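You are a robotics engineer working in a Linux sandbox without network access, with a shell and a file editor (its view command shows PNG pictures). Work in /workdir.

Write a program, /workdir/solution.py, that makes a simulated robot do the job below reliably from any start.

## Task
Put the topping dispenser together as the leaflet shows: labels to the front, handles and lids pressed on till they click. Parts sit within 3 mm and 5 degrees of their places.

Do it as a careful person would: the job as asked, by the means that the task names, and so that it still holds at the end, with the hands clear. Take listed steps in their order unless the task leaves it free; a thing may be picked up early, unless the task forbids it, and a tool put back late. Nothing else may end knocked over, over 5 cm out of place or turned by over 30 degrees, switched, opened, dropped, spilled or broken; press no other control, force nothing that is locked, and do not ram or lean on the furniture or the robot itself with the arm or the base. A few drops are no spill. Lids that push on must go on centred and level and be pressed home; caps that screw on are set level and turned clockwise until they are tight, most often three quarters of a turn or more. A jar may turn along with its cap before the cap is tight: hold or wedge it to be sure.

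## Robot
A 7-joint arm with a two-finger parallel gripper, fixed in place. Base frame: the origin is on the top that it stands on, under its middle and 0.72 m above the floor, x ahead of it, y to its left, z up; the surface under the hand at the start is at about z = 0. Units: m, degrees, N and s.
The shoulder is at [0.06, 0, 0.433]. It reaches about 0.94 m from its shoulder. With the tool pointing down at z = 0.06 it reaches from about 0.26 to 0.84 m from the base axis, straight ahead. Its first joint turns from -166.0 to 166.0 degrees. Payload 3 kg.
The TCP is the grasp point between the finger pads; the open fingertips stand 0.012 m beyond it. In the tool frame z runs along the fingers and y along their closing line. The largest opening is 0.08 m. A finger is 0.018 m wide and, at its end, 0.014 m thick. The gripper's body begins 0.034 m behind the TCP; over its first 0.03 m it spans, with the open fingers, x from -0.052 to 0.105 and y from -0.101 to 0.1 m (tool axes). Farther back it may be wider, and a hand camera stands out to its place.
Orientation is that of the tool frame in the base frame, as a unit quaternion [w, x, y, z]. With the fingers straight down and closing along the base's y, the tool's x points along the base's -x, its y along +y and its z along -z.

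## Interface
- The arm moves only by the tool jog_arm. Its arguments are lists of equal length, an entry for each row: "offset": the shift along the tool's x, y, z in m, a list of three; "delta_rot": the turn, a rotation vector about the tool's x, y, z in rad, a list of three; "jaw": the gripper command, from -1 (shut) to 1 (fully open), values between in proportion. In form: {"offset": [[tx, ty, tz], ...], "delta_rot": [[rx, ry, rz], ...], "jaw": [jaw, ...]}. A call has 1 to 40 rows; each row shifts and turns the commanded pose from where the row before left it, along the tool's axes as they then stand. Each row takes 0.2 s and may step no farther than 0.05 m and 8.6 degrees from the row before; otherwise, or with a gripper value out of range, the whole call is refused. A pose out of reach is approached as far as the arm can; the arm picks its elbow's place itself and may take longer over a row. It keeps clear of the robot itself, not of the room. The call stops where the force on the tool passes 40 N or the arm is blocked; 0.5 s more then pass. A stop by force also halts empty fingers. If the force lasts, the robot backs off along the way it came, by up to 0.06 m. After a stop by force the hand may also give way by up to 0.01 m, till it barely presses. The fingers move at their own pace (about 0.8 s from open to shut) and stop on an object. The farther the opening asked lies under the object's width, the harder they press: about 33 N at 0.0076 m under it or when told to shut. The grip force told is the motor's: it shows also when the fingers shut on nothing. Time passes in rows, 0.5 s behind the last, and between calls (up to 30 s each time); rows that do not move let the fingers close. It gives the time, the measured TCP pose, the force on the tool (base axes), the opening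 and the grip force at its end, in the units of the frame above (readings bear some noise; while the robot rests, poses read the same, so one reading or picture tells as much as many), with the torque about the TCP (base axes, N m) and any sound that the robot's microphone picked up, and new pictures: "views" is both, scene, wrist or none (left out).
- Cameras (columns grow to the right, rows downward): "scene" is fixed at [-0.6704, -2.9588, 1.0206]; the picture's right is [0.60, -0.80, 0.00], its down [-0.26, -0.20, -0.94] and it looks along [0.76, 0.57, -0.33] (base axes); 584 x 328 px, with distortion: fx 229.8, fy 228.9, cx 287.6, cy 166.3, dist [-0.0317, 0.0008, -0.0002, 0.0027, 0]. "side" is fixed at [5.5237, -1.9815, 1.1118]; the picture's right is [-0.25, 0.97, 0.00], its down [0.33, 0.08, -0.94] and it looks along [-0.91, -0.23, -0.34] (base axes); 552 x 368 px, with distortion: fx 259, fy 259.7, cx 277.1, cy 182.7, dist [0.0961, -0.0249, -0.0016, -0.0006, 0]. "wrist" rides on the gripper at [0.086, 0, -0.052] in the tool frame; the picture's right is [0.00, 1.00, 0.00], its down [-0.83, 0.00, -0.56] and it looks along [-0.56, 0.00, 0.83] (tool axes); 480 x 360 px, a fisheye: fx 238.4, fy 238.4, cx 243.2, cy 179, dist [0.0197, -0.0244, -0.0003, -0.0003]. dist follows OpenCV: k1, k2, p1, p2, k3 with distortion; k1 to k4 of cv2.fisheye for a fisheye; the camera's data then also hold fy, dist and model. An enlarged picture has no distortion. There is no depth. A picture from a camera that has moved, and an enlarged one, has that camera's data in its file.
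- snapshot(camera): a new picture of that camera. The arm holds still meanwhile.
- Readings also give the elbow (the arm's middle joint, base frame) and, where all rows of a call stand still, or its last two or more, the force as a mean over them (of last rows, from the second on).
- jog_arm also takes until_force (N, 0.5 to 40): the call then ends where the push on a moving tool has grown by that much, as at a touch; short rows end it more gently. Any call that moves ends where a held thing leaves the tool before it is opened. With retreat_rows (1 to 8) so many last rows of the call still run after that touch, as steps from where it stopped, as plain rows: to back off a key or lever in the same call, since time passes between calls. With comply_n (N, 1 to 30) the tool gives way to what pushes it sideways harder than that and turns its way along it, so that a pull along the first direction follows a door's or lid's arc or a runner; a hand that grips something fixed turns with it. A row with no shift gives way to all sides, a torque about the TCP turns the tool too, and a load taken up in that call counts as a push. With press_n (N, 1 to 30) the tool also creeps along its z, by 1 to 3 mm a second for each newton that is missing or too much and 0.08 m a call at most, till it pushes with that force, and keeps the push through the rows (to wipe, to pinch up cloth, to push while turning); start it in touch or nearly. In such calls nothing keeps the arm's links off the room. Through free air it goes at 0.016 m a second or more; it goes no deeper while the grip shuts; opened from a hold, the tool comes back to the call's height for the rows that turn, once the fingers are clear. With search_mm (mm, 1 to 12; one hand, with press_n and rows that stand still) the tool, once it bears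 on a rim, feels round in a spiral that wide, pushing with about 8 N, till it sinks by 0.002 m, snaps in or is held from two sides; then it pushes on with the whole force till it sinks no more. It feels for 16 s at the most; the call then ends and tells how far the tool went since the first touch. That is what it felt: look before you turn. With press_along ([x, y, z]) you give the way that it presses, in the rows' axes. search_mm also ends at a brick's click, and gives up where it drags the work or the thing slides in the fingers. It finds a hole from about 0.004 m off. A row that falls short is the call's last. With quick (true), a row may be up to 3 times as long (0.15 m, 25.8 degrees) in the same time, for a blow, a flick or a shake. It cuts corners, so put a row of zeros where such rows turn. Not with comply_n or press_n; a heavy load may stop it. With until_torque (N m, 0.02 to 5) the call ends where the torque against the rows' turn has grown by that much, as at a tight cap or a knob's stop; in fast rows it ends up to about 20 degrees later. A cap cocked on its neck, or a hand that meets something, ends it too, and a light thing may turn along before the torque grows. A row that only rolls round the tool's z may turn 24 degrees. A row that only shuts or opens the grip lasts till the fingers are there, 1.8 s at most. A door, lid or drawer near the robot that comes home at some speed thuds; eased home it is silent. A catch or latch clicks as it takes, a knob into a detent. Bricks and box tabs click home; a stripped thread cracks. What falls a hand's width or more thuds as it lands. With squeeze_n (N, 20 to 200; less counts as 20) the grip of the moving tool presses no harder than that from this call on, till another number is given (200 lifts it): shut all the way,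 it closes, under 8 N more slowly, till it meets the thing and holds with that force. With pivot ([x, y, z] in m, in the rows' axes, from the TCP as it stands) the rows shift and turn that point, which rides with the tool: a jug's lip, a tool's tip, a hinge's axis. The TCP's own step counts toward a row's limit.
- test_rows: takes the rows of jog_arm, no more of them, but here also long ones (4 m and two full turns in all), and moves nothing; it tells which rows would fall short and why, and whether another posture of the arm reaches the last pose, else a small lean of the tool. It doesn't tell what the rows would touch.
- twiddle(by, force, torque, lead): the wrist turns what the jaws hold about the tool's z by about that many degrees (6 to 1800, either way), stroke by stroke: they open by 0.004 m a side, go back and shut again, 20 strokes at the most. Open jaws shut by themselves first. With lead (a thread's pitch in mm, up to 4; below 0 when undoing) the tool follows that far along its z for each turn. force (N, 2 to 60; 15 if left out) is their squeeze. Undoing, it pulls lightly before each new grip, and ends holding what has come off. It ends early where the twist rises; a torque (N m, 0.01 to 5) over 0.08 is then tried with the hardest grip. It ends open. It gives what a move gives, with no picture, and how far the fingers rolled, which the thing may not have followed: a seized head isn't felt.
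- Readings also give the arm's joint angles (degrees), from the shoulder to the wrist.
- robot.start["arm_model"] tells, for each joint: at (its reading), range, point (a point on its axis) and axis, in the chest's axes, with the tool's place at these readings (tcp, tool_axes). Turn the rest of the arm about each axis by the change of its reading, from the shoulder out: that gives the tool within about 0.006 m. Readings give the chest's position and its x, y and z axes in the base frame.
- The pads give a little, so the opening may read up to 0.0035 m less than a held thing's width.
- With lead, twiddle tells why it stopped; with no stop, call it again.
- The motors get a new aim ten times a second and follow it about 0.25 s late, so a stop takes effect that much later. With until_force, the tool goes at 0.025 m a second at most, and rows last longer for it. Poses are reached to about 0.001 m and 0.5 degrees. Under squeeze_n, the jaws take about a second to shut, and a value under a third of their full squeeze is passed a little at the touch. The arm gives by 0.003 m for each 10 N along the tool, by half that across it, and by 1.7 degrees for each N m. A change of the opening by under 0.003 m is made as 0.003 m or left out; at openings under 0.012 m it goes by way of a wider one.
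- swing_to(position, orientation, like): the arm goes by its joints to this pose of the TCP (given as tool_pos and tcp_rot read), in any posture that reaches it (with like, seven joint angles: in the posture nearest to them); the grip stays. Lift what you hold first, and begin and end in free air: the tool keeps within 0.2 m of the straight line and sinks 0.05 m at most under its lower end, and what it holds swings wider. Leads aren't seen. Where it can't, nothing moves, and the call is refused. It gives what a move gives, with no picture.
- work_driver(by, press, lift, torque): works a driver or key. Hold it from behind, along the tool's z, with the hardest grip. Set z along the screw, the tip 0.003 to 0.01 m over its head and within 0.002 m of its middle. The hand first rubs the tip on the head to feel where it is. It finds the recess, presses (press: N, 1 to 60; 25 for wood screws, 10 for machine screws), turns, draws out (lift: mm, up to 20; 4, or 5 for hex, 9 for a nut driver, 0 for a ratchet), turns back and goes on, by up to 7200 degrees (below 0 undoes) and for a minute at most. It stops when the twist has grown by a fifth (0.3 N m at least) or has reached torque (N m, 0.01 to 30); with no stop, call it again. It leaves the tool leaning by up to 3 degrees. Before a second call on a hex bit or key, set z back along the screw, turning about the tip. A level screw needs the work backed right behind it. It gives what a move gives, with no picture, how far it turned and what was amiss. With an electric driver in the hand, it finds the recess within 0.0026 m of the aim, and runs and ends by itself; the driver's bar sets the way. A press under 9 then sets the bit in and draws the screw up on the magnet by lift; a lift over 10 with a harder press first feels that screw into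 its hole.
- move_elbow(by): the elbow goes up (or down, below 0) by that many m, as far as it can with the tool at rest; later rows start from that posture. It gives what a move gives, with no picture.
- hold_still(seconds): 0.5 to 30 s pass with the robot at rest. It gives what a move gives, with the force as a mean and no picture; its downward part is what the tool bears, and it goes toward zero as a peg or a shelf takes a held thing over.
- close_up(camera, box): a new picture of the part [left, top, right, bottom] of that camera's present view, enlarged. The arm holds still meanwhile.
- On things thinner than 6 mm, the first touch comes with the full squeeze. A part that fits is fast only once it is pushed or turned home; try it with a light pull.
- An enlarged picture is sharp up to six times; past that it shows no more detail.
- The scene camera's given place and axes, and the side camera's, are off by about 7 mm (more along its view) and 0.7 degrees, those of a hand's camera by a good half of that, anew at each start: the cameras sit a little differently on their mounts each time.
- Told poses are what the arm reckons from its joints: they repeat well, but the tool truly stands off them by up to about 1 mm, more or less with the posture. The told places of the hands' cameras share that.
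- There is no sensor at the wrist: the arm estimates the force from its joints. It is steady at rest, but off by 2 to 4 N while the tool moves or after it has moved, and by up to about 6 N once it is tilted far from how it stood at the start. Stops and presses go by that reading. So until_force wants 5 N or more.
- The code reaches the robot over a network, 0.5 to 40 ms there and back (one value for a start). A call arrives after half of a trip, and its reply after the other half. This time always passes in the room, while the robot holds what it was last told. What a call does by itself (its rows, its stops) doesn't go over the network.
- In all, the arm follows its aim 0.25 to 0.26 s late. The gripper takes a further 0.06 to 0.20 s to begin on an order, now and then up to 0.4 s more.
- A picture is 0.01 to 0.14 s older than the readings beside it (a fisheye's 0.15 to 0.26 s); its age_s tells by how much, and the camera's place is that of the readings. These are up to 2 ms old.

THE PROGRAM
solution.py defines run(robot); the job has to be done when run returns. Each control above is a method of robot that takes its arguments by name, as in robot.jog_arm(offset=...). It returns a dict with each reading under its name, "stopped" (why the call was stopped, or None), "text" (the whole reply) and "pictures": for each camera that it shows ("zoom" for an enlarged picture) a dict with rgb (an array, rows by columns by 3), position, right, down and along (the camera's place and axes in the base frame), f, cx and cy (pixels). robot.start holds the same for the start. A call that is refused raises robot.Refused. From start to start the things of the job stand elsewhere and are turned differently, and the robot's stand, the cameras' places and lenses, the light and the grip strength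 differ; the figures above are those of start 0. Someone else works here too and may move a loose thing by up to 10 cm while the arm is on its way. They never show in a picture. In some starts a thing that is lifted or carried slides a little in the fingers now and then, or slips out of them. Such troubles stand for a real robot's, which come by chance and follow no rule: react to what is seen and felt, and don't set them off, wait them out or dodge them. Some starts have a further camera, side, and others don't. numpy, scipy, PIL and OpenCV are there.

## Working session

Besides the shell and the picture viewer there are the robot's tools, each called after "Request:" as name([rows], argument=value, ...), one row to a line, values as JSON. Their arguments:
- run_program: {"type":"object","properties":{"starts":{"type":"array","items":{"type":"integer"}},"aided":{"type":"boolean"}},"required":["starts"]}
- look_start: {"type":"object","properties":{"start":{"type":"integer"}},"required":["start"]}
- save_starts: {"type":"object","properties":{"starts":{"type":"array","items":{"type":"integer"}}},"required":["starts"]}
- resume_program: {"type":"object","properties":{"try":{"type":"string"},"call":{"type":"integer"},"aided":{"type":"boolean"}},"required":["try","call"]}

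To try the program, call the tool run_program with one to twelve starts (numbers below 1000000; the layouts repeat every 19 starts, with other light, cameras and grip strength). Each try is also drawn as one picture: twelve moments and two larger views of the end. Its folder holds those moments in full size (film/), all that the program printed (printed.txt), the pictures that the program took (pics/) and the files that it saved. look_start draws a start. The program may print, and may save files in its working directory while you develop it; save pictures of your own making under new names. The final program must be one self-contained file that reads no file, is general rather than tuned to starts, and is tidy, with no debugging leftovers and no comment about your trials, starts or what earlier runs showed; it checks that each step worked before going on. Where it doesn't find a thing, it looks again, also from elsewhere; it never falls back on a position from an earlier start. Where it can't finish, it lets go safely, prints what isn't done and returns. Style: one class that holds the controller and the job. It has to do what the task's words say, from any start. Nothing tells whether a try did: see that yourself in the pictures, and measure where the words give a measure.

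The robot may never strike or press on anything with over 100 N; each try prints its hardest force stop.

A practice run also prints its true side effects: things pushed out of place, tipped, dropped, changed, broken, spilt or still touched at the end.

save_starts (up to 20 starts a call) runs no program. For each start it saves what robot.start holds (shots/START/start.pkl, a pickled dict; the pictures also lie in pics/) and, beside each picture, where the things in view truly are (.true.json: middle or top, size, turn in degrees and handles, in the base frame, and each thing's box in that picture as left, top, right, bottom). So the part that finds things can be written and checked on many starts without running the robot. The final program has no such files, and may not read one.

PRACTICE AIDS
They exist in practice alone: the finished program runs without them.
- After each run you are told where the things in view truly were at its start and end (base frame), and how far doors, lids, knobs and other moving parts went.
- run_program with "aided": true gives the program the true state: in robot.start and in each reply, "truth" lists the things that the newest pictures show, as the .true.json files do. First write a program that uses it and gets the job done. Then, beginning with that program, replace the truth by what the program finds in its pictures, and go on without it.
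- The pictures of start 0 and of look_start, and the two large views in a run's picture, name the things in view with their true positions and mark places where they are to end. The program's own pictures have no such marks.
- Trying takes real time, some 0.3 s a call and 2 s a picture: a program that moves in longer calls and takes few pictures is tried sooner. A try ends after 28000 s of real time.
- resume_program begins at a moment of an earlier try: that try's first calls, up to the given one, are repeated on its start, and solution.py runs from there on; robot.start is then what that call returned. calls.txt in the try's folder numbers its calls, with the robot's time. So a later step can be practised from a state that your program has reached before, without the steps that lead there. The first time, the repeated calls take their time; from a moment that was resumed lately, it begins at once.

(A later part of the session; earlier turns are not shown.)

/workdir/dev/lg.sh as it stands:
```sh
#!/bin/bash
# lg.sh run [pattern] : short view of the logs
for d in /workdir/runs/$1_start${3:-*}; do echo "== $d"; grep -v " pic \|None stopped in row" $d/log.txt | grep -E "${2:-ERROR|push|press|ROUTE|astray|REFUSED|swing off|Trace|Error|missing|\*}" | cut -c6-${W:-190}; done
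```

Request:
run_program(starts=[50,51,52,53,54,55,56,57,58,59,60,61], aided=true)

```text
start 50: the program ran to its end; ended at 2152 s after 1125 calls; force stops 0; side effects: topper lid0 on the floor; picture: runs/035_start50/film.png
truly, at the start (base frame, m): dispenser stand middle [0.454, -0.035, 0.053], turned 128.0 degrees; chute middle [0.304, -0.074, 0.042], turned -120.0 degrees; paddle wheel middle [0.395, -0.343, 0.018], turned 111.0 degrees; green hopper middle [0.503, 0.105, 0.048], turned -55.0 degrees; chute middle [0.61, 0.052, 0.042], turned 41.0 degrees; paddle wheel middle [0.659, -0.015, 0.018], turned 151.0 degrees; orange hopper middle [0.309, -0.305, 0.048], turned -137.0 degrees; dispenser handle middle [0.463, -0.206, 0.01], turned 175.0 degrees; hopper lid middle [0.319, -0.418, 0.013], turned 60.0 degrees; dispenser handle middle [0.588, -0.128, 0.01], turned 123.0 degrees; hopper lid middle [0.768, 0.026, 0.013], turned 71.0 degrees
truly, at the end (base frame, m): dispenser stand middle [0.454, -0.035, 0.053], turned 128.0 degrees; chute middle [0.482, -0.076, 0.119], turned -52.0 degrees; green hopper middle [0.482, -0.076, 0.199], turned 128.0 degrees; chute middle [0.421, 0.003, 0.119], turned -52.0 degrees; paddle wheel middle [0.488, -0.071, 0.13], turned -52.0 degrees; orange hopper middle [0.421, 0.003, 0.199], turned 128.0 degrees; hopper lid middle [-0.747, -1.02, -0.707], turned 153.0 degrees; dispenser handle middle [0.455, 0.03, 0.13], turned 128.0 degrees; hopper lid middle [0.421, 0.003, 0.252], turned -142.0 degrees; leaflet middle [0.337, 0.241, 0.133], turned 57.0 degrees
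truly, parts that move: breakfast box left inner wall turns from 90 (shut) to 0 (open) degrees: 0 at the start, 0 to 0 on the way, 0 at the end; breakfast box left wall top turns from 90 (shut) to 0 (open) degrees: 0 at the start, 0 to 0 on the way, 0 at the end; breakfast box left outer wall turns from 90 (shut) to 0 (open) degrees: -0 at the start, -0 to -0 on the way, -0 at the end; breakfast box left front ear turns from 90 (shut) to 0 (open) degrees: -0 at the start, -0 to -0 on the way, -0 at the end; breakfast box left back ear turns from 90 (shut) to 0 (open) degrees: 0 at the start, 0 to 0 on the way, 0 at the end
Stopped: no lid is to be seen
Not fitted: left lid

start 51: the program ran to its end; ended at 1397 s after 775 calls; force stops 0; side effects: none; picture: runs/035_start51/film.png
truly, at the start (base frame, m): dispenser stand middle [0.292, 0.248, 0.053], turned 91.0 degrees; chute middle [0.466, 0.25, 0.042], turned 117.0 degrees; paddle wheel middle [0.456, 0.095, 0.018], turned -164.0 degrees; green hopper middle [0.415, 0.666, 0.048], turned 37.0 degrees; chute middle [0.286, 0.447, 0.042], turned -144.0 degrees; paddle wheel middle [0.432, 0.44, 0.018], turned -137.0 degrees; orange hopper middle [0.311, 0.029, 0.048], turned -22.0 degrees; hopper lid middle [0.491, -0.021, 0.013], turned 86.0 degrees; dispenser handle middle [0.393, 0.342, 0.01], turned 110.0 degrees; hopper lid middle [0.417, 0.551, 0.013], turned -43.0 degrees; leaflet middle [0.064, 0.457, 0.133], turned 90.0 degrees
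truly, at the end (base frame, m): dispenser stand middle [0.292, 0.248, 0.053], turned 91.0 degrees; chute middle [0.29, 0.199, 0.119], turned 91.0 degrees; paddle wheel middle [0.296, 0.299, 0.13], turned 91.0 degrees; green hopper middle [0.29, 0.198, 0.199], turned 91.0 degrees; chute middle [0.288, 0.298, 0.119], turned 91.0 degrees; orange hopper middle [0.288, 0.298, 0.199], turned 91.0 degrees; dispenser handle middle [0.332, 0.299, 0.13], turned 91.0 degrees; hopper lid middle [0.29, 0.198, 0.252], turned -179.0 degrees; dispenser handle middle [0.334, 0.2, 0.13], turned -89.0 degrees; hopper lid middle [0.288, 0.298, 0.252], turned -179.0 degrees
truly, parts that move: breakfast box front wall turns from 90 (shut) to 0 (open) degrees: 0 at the start, 0 to 0 on the way, 0 at the end; breakfast box left inner wall turns from 90 (shut) to 0 (open) degrees: 0 at the start, 0 to 0 on the way, 0 at the end; breakfast box left wall top turns from 90 (shut) to 0 (open) degrees: 0 at the start, 0 to 0 on the way, 0 at the end; breakfast box left outer wall turns from 90 (shut) to 0 (open) degrees: -0 at the start, -0 to -0 on the way, -0 at the end; breakfast box left front ear turns from 90 (shut) to 0 (open) degrees: -0 at the start, -0 to -0 on the way, -0 at the end
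The dispenser is put together.

start 52: the program ran to its end; ended at 1827 s after 1058 calls; force stops 0; side effects: none; picture: runs/035_start52/film.png
truly, at the start (base frame, m): dispenser stand middle [0.246, 0.254, 0.053], turned 79.0 degrees; chute middle [0.347, 0.021, 0.042], turned 69.0 degrees; paddle wheel middle [0.501, 0.04, 0.018], turned 164.0 degrees; green hopper middle [0.377, 0.484, 0.048], turned -94.0 degrees; chute middle [0.275, 0.428, 0.042], turned -76.0 degrees; paddle wheel middle [0.479, 0.463, 0.018], turned -173.0 degrees; orange hopper middle [0.394, 0.136, 0.048], turned -80.0 degrees; dispenser handle middle [0.465, 0.186, 0.01], turned -63.0 degrees; hopper lid middle [0.469, -0.073, 0.013], turned -157.0 degrees; dispenser handle middle [0.366, 0.416, 0.01], turned 166.0 degrees; hopper lid middle [0.393, 0.688, 0.013], turned -146.0 degrees; leaflet middle [0.033, 0.474, 0.133], turned 85.0 degrees
truly, at the end (base frame, m): dispenser stand middle [0.246, 0.254, 0.053], turned 79.0 degrees; chute middle [0.233, 0.206, 0.119], turned 78.0 degrees; green hopper middle [0.233, 0.206, 0.199], turned 78.0 degrees; chute middle [0.253, 0.304, 0.119], turned -101.0 degrees; paddle wheel middle [0.26, 0.302, 0.13], turned 79.0 degrees; orange hopper middle [0.253, 0.304, 0.199], turned 78.0 degrees; dispenser handle middle [0.275, 0.197, 0.13], turned -101.0 degrees; hopper lid middle [0.233, 0.206, 0.252], turned -12.0 degrees; dispenser handle middle [0.296, 0.295, 0.13], turned -101.0 degrees; hopper lid middle [0.253, 0.304, 0.252], turned -102.0 degrees
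truly, parts that move: breakfast box left inner wall turns from 90 (shut) to 0 (open) degrees: 0 at the start, 0 to 0 on the way, 0 at the end; breakfast box left wall top turns from 90 (shut) to 0 (open) degrees: 0 at the start, 0 to 0 on the way, 0 at the end; breakfast box left outer wall turns from 90 (shut) to 0 (open) degrees: -0 at the start, -0 to -0 on the way, -0 at the end; breakfast box left back ear turns from 90 (shut) to 0 (open) degrees: 0 at the start, 0 to 0 on the way, 0 at the end; breakfast box left front ear turns from 90 (shut) to 0 (open) degrees: -0 at the start, -0 to -0 on the way, -0 at the end
The dispenser is put together.

start 53: the program ran to its end; ended at 1250 s after 696 calls; force stops 0; side effects: none; picture: runs/035_start53/film.png
truly, at the start (base frame, m): dispenser stand middle [0.335, 0.208, 0.053], turned 140.0 degrees; chute middle [0.376, 0.037, 0.042], turned -153.0 degrees; paddle wheel middle [0.508, 0.001, 0.018], turned -164.0 degrees; green hopper middle [0.416, 0.434, 0.048], turned 110.0 degrees; chute middle [0.429, 0.545, 0.042], turned -30.0 degrees; paddle wheel middle [0.509, 0.351, 0.018], turned -158.0 degrees; orange hopper middle [0.529, 0.117, 0.048], turned -106.0 degrees; dispenser handle middle [0.52, 0.19, 0.01], turned 136.0 degrees; hopper lid middle [0.435, -0.11, 0.013], turned 127.0 degrees; dispenser handle middle [0.494, 0.254, 0.01], turned 88.0 degrees; hopper lid middle [0.535, 0.614, 0.013], turned -13.0 degrees
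truly, at the end (base frame, m): dispenser stand middle [0.335, 0.208, 0.053], turned 140.0 degrees; chute middle [0.371, 0.174, 0.119], turned -40.0 degrees; paddle wheel middle [0.376, 0.18, 0.13], turned 140.0 degrees; green hopper middle [0.371, 0.174, 0.199], turned 140.0 degrees; chute middle [0.295, 0.238, 0.119], turned -41.0 degrees; orange hopper middle [0.294, 0.238, 0.199], turned 139.0 degrees; dispenser handle middle [0.399, 0.208, 0.13], turned -40.0 degrees; hopper lid middle [0.294, 0.238, 0.252], turned 49.0 degrees; dispenser handle middle [0.323, 0.271, 0.13], turned 137.0 degrees; hopper lid middle [0.371, 0.174, 0.252], turned -130.0 degrees
truly, parts that move: breakfast box left inner wall turns from 90 (shut) to 0 (open) degrees: 0 at the start, 0 to 0 on the way, 0 at the end; breakfast box left wall top turns from 90 (shut) to 0 (open) degrees: 0 at the start, 0 to 0 on the way, 0 at the end; breakfast box left outer wall turns from 90 (shut) to 0 (open) degrees: -0 at the start, -0 to -0 on the way, -0 at the end; breakfast box left back ear turns from 90 (shut) to 0 (open) degrees: 0 at the start, 0 to 0 on the way, 0 at the end
The dispenser is put together.

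start 54: the program ran to its end; ended at 768 s after 320 calls; force stops 0; side effects: topper chute0 on the floor; picture: runs/035_start54/film.png
truly, at the start (base frame, m): dispenser stand middle [0.276, 0.251, 0.053], turned 178.0 degrees; chute middle [0.273, 0.03, 0.042], turned -175.0 degrees; paddle wheel middle [0.464, 0.019, 0.018], turned -159.0 degrees; green hopper middle [0.316, 0.382, 0.048], turned -49.0 degrees; chute middle [0.447, 0.629, 0.042], turned -49.0 degrees; paddle wheel middle [0.444, 0.405, 0.018], turned 179.0 degrees; orange hopper middle [0.341, 0.12, 0.048], turned -143.0 degrees; dispenser handle middle [0.498, 0.155, 0.01], turned 98.0 degrees; hopper lid middle [0.388, -0.082, 0.013], turned 165.0 degrees; dispenser handle middle [0.474, 0.264, 0.01], turned 42.0 degrees; hopper lid middle [0.487, 0.517, 0.013], turned 92.0 degrees
truly, at the end (base frame, m): dispenser stand middle [0.276, 0.251, 0.053], turned 178.0 degrees; chute middle [1.402, -0.902, -0.692], turned 6.0 degrees; paddle wheel middle [0.464, 0.019, 0.018], turned -159.0 degrees; green hopper middle [0.316, 0.382, 0.048], turned -49.0 degrees; chute middle [0.226, 0.249, 0.119], turned 178.0 degrees; paddle wheel middle [0.444, 0.405, 0.018], turned 179.0 degrees; orange hopper middle [0.341, 0.12, 0.048], turned -143.0 degrees; dispenser handle middle [0.495, 0.15, 0.01], turned 101.0 degrees; hopper lid middle [0.388, -0.082, 0.013], turned 165.0 degrees; dispenser handle middle [0.474, 0.264, 0.01], turned 42.0 degrees
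truly, parts that move: breakfast box front wall turns from 90 (shut) to 0 (open) degrees: 0 at the start, 0 to 0 on the way, 0 at the end; breakfast box lid turns from 90 (shut) to 0 (open) degrees: -0 at the start, -0 to -0 on the way, -0 at the end; breakfast box left inner wall turns from 90 (shut) to 0 (open) degrees: 0 at the start, 0 to 0 on the way, 0 at the end; breakfast box left wall top turns from 90 (shut) to 0 (open) degrees: 0 at the start, 0 to 0 on the way, 0 at the end; breakfast box left lid wing turns from 90 (shut) to 0 (open) degrees: 0 at the start, 0 to 0 on the way, 0 at the end; breakfast box left back ear turns from 90 (shut) to 0 (open) degrees: 0 at the start, 0 to 0 on the way, 0 at the end
Stopped: no chute is to be seen
Not fitted: left chute, left wheel, right wheel, left handle, right handle, left hopper, right hopper, left lid, right lid

start 55: the program ran to its end; ended at 1995 s after 1129 calls; force stops 12, the hardest at 49 N; side effects: none; picture: runs/035_start55/film.png
truly, at the start (base frame, m): dispenser stand middle [0.312, 0.263, 0.053], turned 83.0 degrees; chute middle [0.35, 0.079, 0.042], turned 120.0 degrees; paddle wheel middle [0.452, 0.05, 0.018], turned 167.0 degrees; green hopper middle [0.373, 0.462, 0.048], turned -159.0 degrees; chute middle [0.486, 0.665, 0.042], turned -109.0 degrees; paddle wheel middle [0.448, 0.442, 0.018], turned -176.0 degrees; orange hopper middle [0.301, -0.024, 0.048], turned 88.0 degrees; dispenser handle middle [0.457, 0.189, 0.01], turned 83.0 degrees; hopper lid middle [0.529, -0.05, 0.013], turned -141.0 degrees; dispenser handle middle [0.509, 0.382, 0.01], turned 133.0 degrees; hopper lid middle [0.456, 0.564, 0.013], turned 102.0 degrees
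truly, at the end (base frame, m): dispenser stand middle [0.336, 0.263, 0.053], turned 85.0 degrees; chute middle [0.426, 0.334, 0.039], turned 29.0 degrees; paddle wheel middle [0.432, 0.312, 0.032], turned -2.0 degrees; green hopper middle [0.487, 0.273, 0.048], turned 176.0 degrees; chute middle [0.36, 0.295, 0.134], turned 6.0 degrees; paddle wheel middle [0.361, 0.281, 0.144], turned 151.0 degrees; orange hopper middle [0.301, -0.024, 0.048], turned 88.0 degrees; dispenser handle middle [0.457, 0.189, 0.01], turned 83.0 degrees; hopper lid middle [0.529, -0.05, 0.013], turned -141.0 degrees; dispenser handle middle [0.273, 0.528, 0.016], turned -59.0 degrees; hopper lid middle [0.456, 0.564, 0.013], turned 102.0 degrees; leaflet middle [0.074, 0.525, 0.133], turned 93.0 degrees
truly, parts that move: breakfast box left inner wall turns from 90 (shut) to 0 (open) degrees: 0 at the start, 0 to 0 on the way, 0 at the end; breakfast box left wall top turns from 90 (shut) to 0 (open) degrees: 0 at the start, 0 to 0 on the way, 0 at the end; breakfast box left outer wall turns from 90 (shut) to 0 (open) degrees: -0 at the start, -0 to -0 on the way, -0 at the end; breakfast box left front ear turns from 90 (shut) to 0 (open) degrees: -0 at the start, -0 to -0 on the way, -0 at the end; breakfast box left lid wing turns from 90 (shut) to 0 (open) degrees: 0 at the start, 0 to 0 on the way, 0 at the end; breakfast box left back ear turns from 90 (shut) to 0 (open) degrees: 0 at the start, 0 to 0 on the way, 0 at the end
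Stopped: the dispenser isn't where it stood
Not fitted: left handle, right handle, left hopper, right hopper, left lid, right lid

start 56: the program ran to its end; ended at 2117 s after 1123 calls; force stops 1, the hardest at 40 N; side effects: none; picture: runs/035_start56/film.png
truly, at the start (base frame, m): dispenser stand middle [0.28, 0.224, 0.053], turned -33.0 degrees; chute middle [0.352, -0.05, 0.042], turned -95.0 degrees; paddle wheel middle [0.43, 0.018, 0.018], turned 171.0 degrees; green hopper middle [0.388, 0.638, 0.048], turned -77.0 degrees; chute middle [0.279, 0.402, 0.042], turned 132.0 degrees; paddle wheel middle [0.376, 0.438, 0.018], turned 163.0 degrees; orange hopper middle [0.292, 0.035, 0.048], turned 68.0 degrees; dispenser handle middle [0.462, 0.112, 0.01], turned 18.0 degrees; hopper lid middle [0.457, -0.071, 0.013], turned -80.0 degrees; dispenser handle middle [0.483, 0.376, 0.01], turned -88.0 degrees; hopper lid middle [0.404, 0.555, 0.013], turned 92.0 degrees
truly, at the end (base frame, m): dispenser stand middle [0.28, 0.225, 0.053], turned -33.0 degrees; chute middle [0.24, 0.254, 0.119], turned -33.0 degrees; paddle wheel middle [0.321, 0.195, 0.13], turned -33.0 degrees; green hopper middle [0.24, 0.254, 0.199], turned -33.0 degrees; chute middle [0.324, 0.2, 0.119], turned 147.0 degrees; orange hopper middle [0.324, 0.2, 0.199], turned -33.0 degrees; dispenser handle middle [0.301, 0.165, 0.13], turned 147.0 degrees; hopper lid middle [0.324, 0.2, 0.252], turned -33.0 degrees; dispenser handle middle [0.218, 0.219, 0.13], turned -33.0 degrees; hopper lid middle [0.24, 0.254, 0.252], turned -123.0 degrees
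truly, parts that move: breakfast box left inner wall turns from 90 (shut) to 0 (open) degrees: 0 at the start, 0 to 0 on the way, 0 at the end; breakfast box left wall top turns from 90 (shut) to 0 (open) degrees: 0 at the start, 0 to 0 on the way, 0 at the end; breakfast box left outer wall turns from 90 (shut) to 0 (open) degrees: -0 at the start, -0 to -0 on the way, -0 at the end; breakfast box left back ear turns from 90 (shut) to 0 (open) degrees: 0 at the start, 0 to 0 on the way, 0 at the end; breakfast box left front ear turns from 90 (shut) to 0 (open) degrees: -0 at the start, -0 to -0 on the way, -0 at the end; breakfast box left lid wing turns from 90 (shut) to 0 (open) degrees: 0 at the start, 0 to 0 on the way, 0 at the end
The dispenser is put together.

start 57: the program ran to its end; ended at 1797 s after 1003 calls; force stops 0; side effects: none; picture: runs/035_start57/film.png
truly, at the start (base frame, m): dispenser stand middle [0.334, -0.171, 0.053], turned 163.0 degrees; chute middle [0.182, -0.323, 0.042], turned -76.0 degrees; paddle wheel middle [0.359, -0.392, 0.018], turned 141.0 degrees; green hopper middle [0.567, -0.022, 0.048], turned -47.0 degrees; chute middle [0.449, 0.022, 0.042], turned -31.0 degrees; paddle wheel middle [0.632, -0.099, 0.018], turned 178.0 degrees; orange hopper middle [0.123, -0.181, 0.048], turned -33.0 degrees; dispenser handle middle [0.503, -0.26, 0.01], turned 46.0 degrees; dispenser handle middle [0.538, -0.209, 0.01], turned -93.0 degrees; hopper lid middle [0.677, 0.063, 0.013], turned 9.0 degrees; leaflet middle [0.377, 0.24, 0.133], turned 45.0 degrees; apple juice pack middle [0.665, 0.247, 0.016], turned 129.0 degrees
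truly, at the end (base frame, m): dispenser stand middle [0.334, -0.187, 0.053], turned 146.0 degrees; chute middle [0.374, -0.218, 0.119], turned 146.0 degrees; green hopper middle [0.374, -0.218, 0.199], turned 146.0 degrees; chute middle [0.291, -0.162, 0.119], turned -34.0 degrees; paddle wheel middle [0.379, -0.211, 0.13], turned 146.0 degrees; orange hopper middle [0.291, -0.162, 0.199], turned 146.0 degrees; dispenser handle middle [0.316, -0.125, 0.13], turned -34.0 degrees; hopper lid middle [0.291, -0.162, 0.252], turned 56.0 degrees; dispenser handle middle [0.399, -0.181, 0.13], turned 146.0 degrees; hopper lid middle [0.374, -0.218, 0.252], turned -34.0 degrees
truly, parts that move: breakfast box left inner wall turns from 90 (shut) to 0 (open) degrees: 0 at the start, 0 to 0 on the way, 0 at the end; breakfast box left wall top turns from 90 (shut) to 0 (open) degrees: 0 at the start, 0 to 0 on the way, 0 at the end; breakfast box left outer wall turns from 90 (shut) to 0 (open) degrees: -0 at the start, -0 to -0 on the way, -0 at the end; breakfast box left front ear turns from 90 (shut) to 0 (open) degrees: -0 at the start, -0 to -0 on the way, -0 at the end; breakfast box left back ear turns from 90 (shut) to 0 (open) degrees: 0 at the start, 0 to 0 on the way, 0 at the end; breakfast box left lid wing turns from 90 (shut) to 0 (open) degrees: 0 at the start, 0 to 0 on the way, 0 at the end
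The dispenser is put together.

start 58: the program ran to its end; ended at 2212 s after 1191 calls; force stops 0; side effects: none; picture: runs/035_start58/film.png
truly, at the start (base frame, m): dispenser stand middle [0.273, -0.189, 0.053], turned 138.0 degrees; chute middle [0.376, -0.079, 0.042], turned -3.0 degrees; paddle wheel middle [0.305, -0.395, 0.018], turned 88.0 degrees; green hopper middle [0.519, -0.067, 0.048], turned 102.0 degrees; chute middle [0.444, -0.023, 0.042], turned 133.0 degrees; paddle wheel middle [0.564, -0.146, 0.018], turned 134.0 degrees; orange hopper middle [0.084, -0.263, 0.048], turned -92.0 degrees; dispenser handle middle [0.467, -0.161, 0.01], turned 125.0 degrees; hopper lid middle [0.212, -0.337, 0.013], turned 60.0 degrees; dispenser handle middle [0.468, -0.251, 0.01], turned 44.0 degrees; hopper lid middle [0.647, 0.069, 0.013], turned 37.0 degrees
truly, at the end (base frame, m): dispenser stand middle [0.273, -0.189, 0.053], turned 138.0 degrees; chute middle [0.308, -0.225, 0.119], turned 138.0 degrees; green hopper middle [0.308, -0.225, 0.199], turned 138.0 degrees; chute middle [0.234, -0.158, 0.119], turned 138.0 degrees; paddle wheel middle [0.239, -0.152, 0.13], turned 138.0 degrees; orange hopper middle [0.234, -0.157, 0.199], turned 138.0 degrees; dispenser handle middle [0.264, -0.125, 0.13], turned -42.0 degrees; hopper lid middle [0.308, -0.225, 0.252], turned -42.0 degrees; dispenser handle middle [0.338, -0.192, 0.13], turned 138.0 degrees; hopper lid middle [0.234, -0.157, 0.252], turned -132.0 degrees
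truly, parts that move: breakfast box left inner wall turns from 90 (shut) to 0 (open) degrees: 0 at the start, 0 to 0 on the way, 0 at the end; breakfast box left wall top turns from 90 (shut) to 0 (open) degrees: 0 at the start, 0 to 0 on the way, 0 at the end; breakfast box left outer wall turns from 90 (shut) to 0 (open) degrees: -0 at the start, -0 to -0 on the way, -0 at the end; breakfast box left front ear turns from 90 (shut) to 0 (open) degrees: -0 at the start, -0 to -0 on the way, -0 at the end; breakfast box left back ear turns from 90 (shut) to 0 (open) degrees: 0 at the start, 0 to 0 on the way, 0 at the end; breakfast box left lid wing turns from 90 (shut) to 0 (open) degrees: 0 at the start, 0 to 0 on the way, 0 at the end; breakfast box back wall turns from 90 (shut) to 0 (open) degrees: -0 at the start, -0 to -0 on the way, -0 at the end; breakfast box lid turns from 90 (shut) to 0 (open) degrees: -0 at the start, -0 to -0 on the way, -0 at the end
The dispenser is put together.

start 59: the program ran to its end; ended at 2508 s after 1285 calls; force stops 0; side effects: topper lid0 on the floor; topper hopper0 is still touched; picture: runs/035_start59/film.png
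truly, at the start (base frame, m): dispenser stand middle [0.335, 0.246, 0.053], turned -64.0 degrees; chute middle [0.411, 0.069, 0.042], turned 57.0 degrees; paddle wheel middle [0.531, 0.049, 0.018], turned -180.0 degrees; green hopper middle [0.425, 0.497, 0.048], turned 90.0 degrees; chute middle [0.238, 0.442, 0.042], turned -54.0 degrees; paddle wheel middle [0.528, 0.404, 0.018], turned 170.0 degrees; orange hopper middle [0.275, 0.044, 0.048], turned -25.0 degrees; dispenser handle middle [0.504, 0.15, 0.01], turned 123.0 degrees; hopper lid middle [0.435, -0.029, 0.013], turned 148.0 degrees; dispenser handle middle [0.5, 0.237, 0.01], turned 36.0 degrees; hopper lid middle [0.504, 0.584, 0.013], turned 150.0 degrees
truly, at the end (base frame, m): dispenser stand middle [0.335, 0.246, 0.053], turned -64.0 degrees; chute middle [0.36, 0.203, 0.119], turned -64.0 degrees; paddle wheel middle [0.353, 0.2, 0.13], turned -64.0 degrees; green hopper middle [0.484, 0.54, 0.38], turned 102.0 degrees; chute middle [0.315, 0.292, 0.119], turned 116.0 degrees; paddle wheel middle [0.308, 0.289, 0.13], turned -64.0 degrees; orange hopper middle [0.427, 0.069, 0.028], turned -85.0 degrees; hopper lid middle [0.872, -0.534, -0.707], turned 58.0 degrees; hopper lid middle [0.523, 0.549, 0.013], turned 130.0 degrees
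truly, parts that move: breakfast box left inner wall turns from 90 (shut) to 0 (open) degrees: 0 at the start, 0 to 0 on the way, 0 at the end; breakfast box left lid wing turns from 90 (shut) to 0 (open) degrees: 0 at the start, 0 to 0 on the way, 0 at the end; breakfast box left back ear turns from 90 (shut) to 0 (open) degrees: 0 at the start, 0 to 0 on the way, 0 at the end; breakfast box left wall top turns from 90 (shut) to 0 (open) degrees: 0 at the start, 0 to 0 on the way, 0 at the end; breakfast box left outer wall turns from 90 (shut) to 0 (open) degrees: -0 at the start, -0 to -0 on the way, -0 at the end; breakfast box left front ear turns from 90 (shut) to 0 (open) degrees: -0 at the start, -0 to -0 on the way, -0 at the end; breakfast box front wall turns from 90 (shut) to 0 (open) degrees: 0 at the start, 0 to 0 on the way, 0 at the end
Stopped: the hand can't get down to the lid
Not fitted: left lid, right lid

start 60: the program ran to its end; ended at 3318 s after 2013 calls; force stops 0; side effects: none; picture: runs/035_start60/film.png
truly, at the start (base frame, m): dispenser stand middle [0.376, 0.235, 0.053], turned 115.0 degrees; chute middle [0.4, 0.057, 0.042], turned 77.0 degrees; paddle wheel middle [0.532, 0.151, 0.018], turned 157.0 degrees; green hopper middle [0.303, 0.438, 0.048], turned -179.0 degrees; chute middle [0.426, 0.556, 0.042], turned -94.0 degrees; paddle wheel middle [0.414, 0.425, 0.018], turned -152.0 degrees; orange hopper middle [0.377, -0.032, 0.048], turned -163.0 degrees; dispenser handle middle [0.52, 0.254, 0.01], turned -21.0 degrees; hopper lid middle [0.529, -0.044, 0.013], turned 167.0 degrees; dispenser handle middle [0.515, 0.339, 0.01], turned -126.0 degrees; hopper lid middle [0.492, 0.664,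 0.013], turned -31.0 degrees; leaflet middle [0.107, 0.475, 0.133], turned 88.0 degrees
truly, at the end (base frame, m): dispenser stand middle [0.375, 0.235, 0.053], turned 115.0 degrees; chute middle [0.35, 0.279, 0.119], turned 115.0 degrees; paddle wheel middle [0.4, 0.191, 0.13], turned 116.0 degrees; green hopper middle [0.498, 0.08, 0.048], turned -139.0 degrees; chute middle [0.393, 0.188, 0.119], turned -64.0 degrees; paddle wheel middle [0.354, 0.28, 0.14], turned 138.0 degrees; orange hopper middle [0.377, -0.032, 0.048], turned -163.0 degrees; dispenser handle middle [0.437, 0.489, 0.016], turned 118.0 degrees; hopper lid middle [0.529, -0.044, 0.013], turned 167.0 degrees; dispenser handle middle [0.433, 0.206, 0.13], turned -67.0 degrees; hopper lid middle [0.492, 0.664, 0.013], turned -31.0 degrees
truly, parts that move: breakfast box left outer wall turns from 90 (shut) to 0 (open) degrees: -0 at the start, -0 to -0 on the way, -0 at the end; breakfast box left back ear turns from 90 (shut) to 0 (open) degrees: 0 at the start, 0 to 0 on the way, 0 at the end; breakfast box left front ear turns from 90 (shut) to 0 (open) degrees: -0 at the start, -0 to -0 on the way, -0 at the end; breakfast box left lid wing turns from 90 (shut) to 0 (open) degrees: 0 at the start, 0 to 0 on the way, 0 at the end; breakfast box left inner wall turns from 90 (shut) to 0 (open) degrees: 0 at the start, 0 to 0 on the way, 0 at the end; breakfast box left wall top turns from 90 (shut) to 0 (open) degrees: 0 at the start, 0 to 0 on the way, 0 at the end
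Stopped: the handle doesn't go in
Not fitted: right handle, left hopper, right hopper, left lid, right lid

start 61: the program ran to its end; ended at 901 s after 394 calls; force stops 0; side effects: topper chute1 on the floor; picture: runs/035_start61/film.png
truly, at the start (base frame, m): dispenser stand middle [0.373, 0.285, 0.053], turned -99.0 degrees; chute middle [0.409, -0.041, 0.042], turned 93.0 degrees; paddle wheel middle [0.536, 0.029, 0.018], turned 144.0 degrees; green hopper middle [0.396, 0.496, 0.048], turned -40.0 degrees; chute middle [0.537, 0.195, 0.042], turned -174.0 degrees; paddle wheel middle [0.532, 0.429, 0.018], turned -174.0 degrees; orange hopper middle [0.436, 0.05, 0.048], turned 118.0 degrees; dispenser handle middle [0.427, 0.129, 0.01], turned 86.0 degrees; hopper lid middle [0.466, -0.118, 0.013], turned -10.0 degrees; dispenser handle middle [0.488, 0.272, 0.01], turned -158.0 degrees; hopper lid middle [0.487, 0.542, 0.013], turned 101.0 degrees
truly, at the end (base frame, m): dispenser stand middle [0.373, 0.285, 0.053], turned -99.0 degrees; chute middle [0.368, 0.235, 0.119], turned 80.0 degrees; paddle wheel middle [0.536, 0.029, 0.018], turned 144.0 degrees; green hopper middle [0.396, 0.496, 0.048], turned -40.0 degrees; chute middle [1.265, 0.023, -0.692], turned -163.0 degrees; paddle wheel middle [0.532, 0.429, 0.018], turned -174.0 degrees; orange hopper middle [0.436, 0.05, 0.048], turned 118.0 degrees; dispenser handle middle [0.425, 0.127, 0.01], turned 84.0 degrees; hopper lid middle [0.466, -0.118, 0.013], turned -10.0 degrees; dispenser handle middle [0.488, 0.272, 0.01], turned -158.0 degrees; hopper lid middle [0.487, 0.542, 0.013], turned 101.0 degrees
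truly, parts that move: breakfast box left inner wall turns from 90 (shut) to 0 (open) degrees: 0 at the start, 0 to 0 on the way, 0 at the end; breakfast box left wall top turns from 90 (shut) to 0 (open) degrees: 0 at the start, 0 to 0 on the way, 0 at the end; breakfast box left outer wall turns from 90 (shut) to 0 (open) degrees: -0 at the start, -0 to -0 on the way, -0 at the end; breakfast box left front ear turns from 90 (shut) to 0 (open) degrees: -0 at the start, -0 to -0 on the way, -0 at the end
Stopped: no chute is to be seen
Not fitted: left chute, left wheel, right wheel, left handle, right handle, left hopper, right hopper, left lid, right lid
```

```bash
cd /workdir; ls; ls runs | tail -20; wc -l src/*
```

```text
bak
dev
pics
runs
shots
solution.py
src
start0
034_start42
034_start43
034_start44
034_start45
034_start46
034_start47
034_start48
034_start49
035_start50
035_start51
035_start52
035_start53
035_start54
035_start55
035_start56
035_start57
035_start58
035_start59
035_start60
035_start61
    67 src/a_head.py
    40 src/b_init.py
   227 src/c_geom.py
   120 src/d_shapes.py
   135 src/e_fit.py
   199 src/f_find.py
   327 src/g_plan.py
   440 src/h_look.py
   358 src/i_grasp.py
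   286 src/j_act.py
  2199 total
```

```bash
cd /workdir; W=170 dev/lg.sh 035 "ERROR|DROPPED|SABOTAGE|HANGING|found tumbled|SHOVE|FELL|Trace" | head -120
```

```text
== /workdir/runs/035_start50
 143 SABOTAGE chute [45.00 -5.00 127.00]
 146 ERROR chute 1 the arm was stopped
 148 DROPPED chute [0.43 0.003 0.163] T[-13.80 -2.60 57.70] y1.2 t0
 234 found tumbled chute 0.66 [0.443 0.006 0.146] T[-0.5 0.3 -0.6] y0.2 t0
 414 SABOTAGE wheel [42.00 -16.00 201.00]
 417 ERROR wheel 1 the arm was stopped
 418 DROPPED wheel [0.44 0.009 0.237] T[-336.20 -85.50 218.90] y-116.2 t90
 495 ERROR wheel 1 the arm was stopped
 497 DROPPED wheel [0.307 -0.144 0.08] T[-5.60 7.30 62.40] y1.7 t90
 695 SABOTAGE handle [50.00 -75.00 130.00]
 698 ERROR handle 1 the arm was stopped
 700 DROPPED handle [0.482 0.051 0.166] T[-0 -0.1 33.50] y-4.0 t88
1076 SABOTAGE hopper [-75.00 188.00 24.00]
1079 ERROR hopper 1 the arm was stopped
1081 DROPPED hopper [0.352 -0.209 0.059] T[8.80 7.60 58.90] y-7.1 t0
1262 SABOTAGE lid [50.00 3.00 268.00]
1265 ERROR lid 1 the arm was stopped
1267 DROPPED lid [0.42 0.002 0.304] T[7.70 -1.80 58.10] y7.6 t0
1397 ERROR lid 0 there is no way to take a lid and fit it
1588 not found tumbled lid 0.419 [0.161 0.031 0.115] T[-260.50 28.00 -136.50] y26.4 t0
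1603 not found tumbled lid 0.357 [0.125 -0.108 0.085] T[-296.40 -110.90 -166.50] y44.0 t0
1628 not found tumbled lid 0.329 [0.018 -0.118 0.126] T[-402.90 -120.70 -125.70] y22.5 t0
1689 ERROR lid 0 there is no way to take a lid and fit it
1759 not found tumbled lid 0.429 [0.306 0.083 0.069] T[-114.60 79.90 -182.90] y44.7 t0
1783 not found tumbled lid 0.335 [0.236 0.064 0.089] T[-184.90 60.70 -163.20] y18.5 t0
1803 not found tumbled lid 0.329 [0.037 -0.258 0.001] T[-384.20 -260.70 -250.70] y7.8 t0
1974 not found tumbled lid 0.381 [0.142 0.017 0.094] T[-279.50 13.60 -158.00] y-38.3 t0
1990 not found tumbled lid 0.359 [0.119 -0.103 0.067] T[-302.40 -106.50 -184.80] y-36.4 t0
2011 not found tumbled lid 0.335 [0.311 0.095 0.071] T[-110.50 92.20 -181.40] y-21.9 t0
2128 not found tumbled lid 0.362 [0.117 -0.092 0.037] T[-303.90 -94.90 -215.30] y-36.5 t0
2128 not found tumbled lid 0.341 [0.296 0.083 0.051] T[-125.10 79.60 -201.00] y10.6 t0
2144 not found tumbled lid 0.312 [0.135 0.005 0.069] T[-286.30 1.60 -183.20] y-38.1 t0
== /workdir/runs/035_start51
 130 ERROR chute 0 it isn't where it lay
 192 SABOTAGE chute [53.00 -169.00 23.00]
 195 ERROR chute 0 the arm was stopped
 197 DROPPED chute [0.46 0.304 0.058] T[-4.30 -7.30 58.20] y-11.7 t0
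 370 SABOTAGE wheel [80.00 -168.00 40.00]
 373 ERROR wheel 0 the arm was stopped
 374 DROPPED wheel [0.458 0.33 0.076] T[3.40 -12.40 58.30] y-6.4 t90
 420 ERROR wheel 0 the arm was stopped
 421 DROPPED wheel [0.417 0.209 0.107] T[-84.00 -9.50 88.70] y-168.5 t90
 588 SABOTAGE handle [-147.00 -143.00 81.00]
 591 ERROR handle 0 the arm was stopped
 593 DROPPED handle [0.435 0.103 0.116] T[-67.00 -7.40 105.90] y7.2 t180
 844 SABOTAGE hopper [208.00 -89.00 27.00]
 847 ERROR hopper 0 the arm was stopped
 849 DROPPED hopper [0.378 0.459 0.064] T[-61.40 22.00 82.70] y-2.4 t90
1067 SABOTAGE lid [-50.00 2.00 251.00]
1070 ERROR lid 0 the arm was stopped
1072 DROPPED lid [0.289 0.198 0.288] T[-0.3 -0.6 47.50] y0.9 t0
1134 not found tumbled lid 0.59 [0.367 0.176 0.073] T[78.20 -22.60 -180.40] y-2.3 t0
1153 found tumbled lid 0.522 [0.289 0.199 0.253] T[-0.2 -0.3 -0.4] y0.4 t0
1292 ERROR lid 1 the arm was stopped
1293 DROPPED lid [0.403 0.063 0.025] T[17.00 13.20 24.70] y-7.1 t0
== /workdir/runs/035_start52
 185 SABOTAGE chute [50.00 3.00 128.00]
 188 ERROR chute 1 the arm was stopped
 190 DROPPED chute [0.251 0.304 0.162] T[1.10 13.40 71.70] y0.0 t33
 332 found tumbled chute 0.639 [0.25 0.291 0.132] T[0.1 0 0.1] y0.3 t33
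 454 SABOTAGE wheel [68.00 -213.00 49.00]
 458 ERROR wheel 0 the arm was stopped
 459 DROPPED wheel [0.467 0.28 0.084] T[-1.60 -8.00 66.10] y0.3 t90
 666 SABOTAGE handle [33.00 -196.00 79.00]
 669 ERROR handle 0 the arm was stopped
 670 DROPPED handle [0.443 0.246 0.115] T[-27.20 -71.00 104.50] y-77.7 t180
 780 ERROR handle 0 the handle slipped out of the fingers
 782 DROPPED handle [0.309 -0.016 0.036] T[-5.00 -62.10 25.60] y-72.4 t180
 895 ERROR handle 0 the arm was stopped
 897 DROPPED handle [0.308 -0.013 0.045] T[39.90 -22.10 29.00] y19.5 t87
1070 SABOTAGE hopper [207.00 -2.00 58.00]
1073 ERROR handle 1 the arm was stopped
1075 DROPPED hopper [0.288 0.455 0.094] T[-1.80 71.60 107.40] y176.9 t82
1117 found tumbled hopper 0.619 [0.289 0.384 0.034] T[-0.7 -0.1 -0.2] y0.3 t82
1180 ERROR handle 1 the arm was stopped
1182 DROPPED handle [0.401 0.426 0.086] T[7.80 -76.60 74.20] y62.7 t173
1477 ERROR hopper 0 it isn't where it lay
1661 SABOTAGE lid [-167.00 -98.00 65.00]
1664 ERROR lid 0 the arm was stopped
1665 DROPPED lid [0.311 0.073 0.1] T[-1.70 -3.10 99.50] y-6.9 t0
== /workdir/runs/035_start53
 183 ERROR chute 0 the hand can't get down to the chute
 196 ERROR chute 0 it isn't where it lay
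 322 SABOTAGE wheel [-38.00 -217.00 79.00]
 325 ERROR wheel 1 the arm was stopped
 327 DROPPED wheel [0.504 0.347 0.115] T[-12.00 19.30 97.00] y-7.9 t90
 534 SABOTAGE handle [-36.00 -167.00 30.00]
 537 ERROR handle 1 the handle slipped out of the fingers
 538 DROPPED handle [0.468 0.312 0.065] T[-52.70 7.60 55.40] y88.5 t180
 819 SABOTAGE hopper [50.00 2.00 184.00]
 822 ERROR hopper 1 the arm was stopped
 824 DROPPED hopper [0.294 0.236 0.221] T[-8.90 -8.50 59.40] y-6.5 t0
 875 not found tumbled hopper 0.717 [0.186 0.114 0.088] T[-116.80 -131.20 -120.70] y34.9 t0
 898 found tumbled hopper 0.604 [0.303 0.245 0.208] T[-0.3 0.1 -1.30] y-90.3 t0
1070 SABOTAGE lid [-224.00 153.00 23.00]
1073 ERROR lid 1 the arm was stopped
1075 DROPPED lid [0.407 -0.054 0.058] T[-11.40 8.80 58.30] y-2.3 t0
== /workdir/runs/035_start54
 209 SABOTAGE chute [-125.00 29.00 137.00]
 212 ERROR chute 0 the arm was stopped
 214 DROPPED chute [0.399 0.215 0.172] T[162.20 -43.00 92.50] y-47.0 t0
 359 not found tumbled chute 0.416 [0.12 0.133 0.093] T[-106.20 -115.90 -25.70] y-81.6 t0
 380 not found tumbled chute 0.343 [0.135 -0.034 0.065] T[-91.00 -283.10 -54.50] y4.0 t0
 403 not found tumbled chute 0.34 [0.101 -0.213 0.057] T[-125.30 -461.60 -62.40] y-0.5 t0
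 482 not found tumbled chute 0.367 [0.11 0.176 0.067] T[-115.80 -73.30 -52.50] y-79.7 t0
 504 not found tumbled chute 0.332 [0.302 0.4 0.035] T[75.90 151.30 -83.90] y-32.0 t0
 525 not found tumbled chute 0.306 [0.345 0.144 0.05] T[118.90 -104.80 -69.20] y40.2 t0
 604 not found tumbled chute 0.505 [0.103 -0.094 0.075] T[-122.80 -343.40 -43.60] y-62.3 t0
 625 not found tumbled chute 0.336 [0.12 0.136 0.095] T[-106.10 -112.60 -23.80] y-2.7 t0
 645 not found tumbled chute 0.324 [0.007 -0.101 0.076] T[-219.00 -349.70 -42.80] y-7.9 t0
 715 not found tumbled chute 0.409 [0.115 -0.095 0.098] T[-111.10 -344.10 -20.70] y-87.9 t0
 733 not found tumbled chute 0.323 [0.117 -0.103 0.078] T[-109.20 -351.60 -41.50] y7.9 t0
 758 not found tumbled chute 0.31 [0.106 0.187 0.074] T[-120.40 -62.00 -45.10] y54.8 t0
== /workdir/runs/035_start55
 147 SABOTAGE chute [-50.00 2.00 110.00]
 150 ERROR chute 0 the arm was stopped
 152 DROPPED chute [0.303 0.213 0.145] T[-0.2 -1.10 67.50] y-0.1 t0
 156 FELL IN chute
 253 SABOTAGE wheel [-49.00 9.00 184.00]
```

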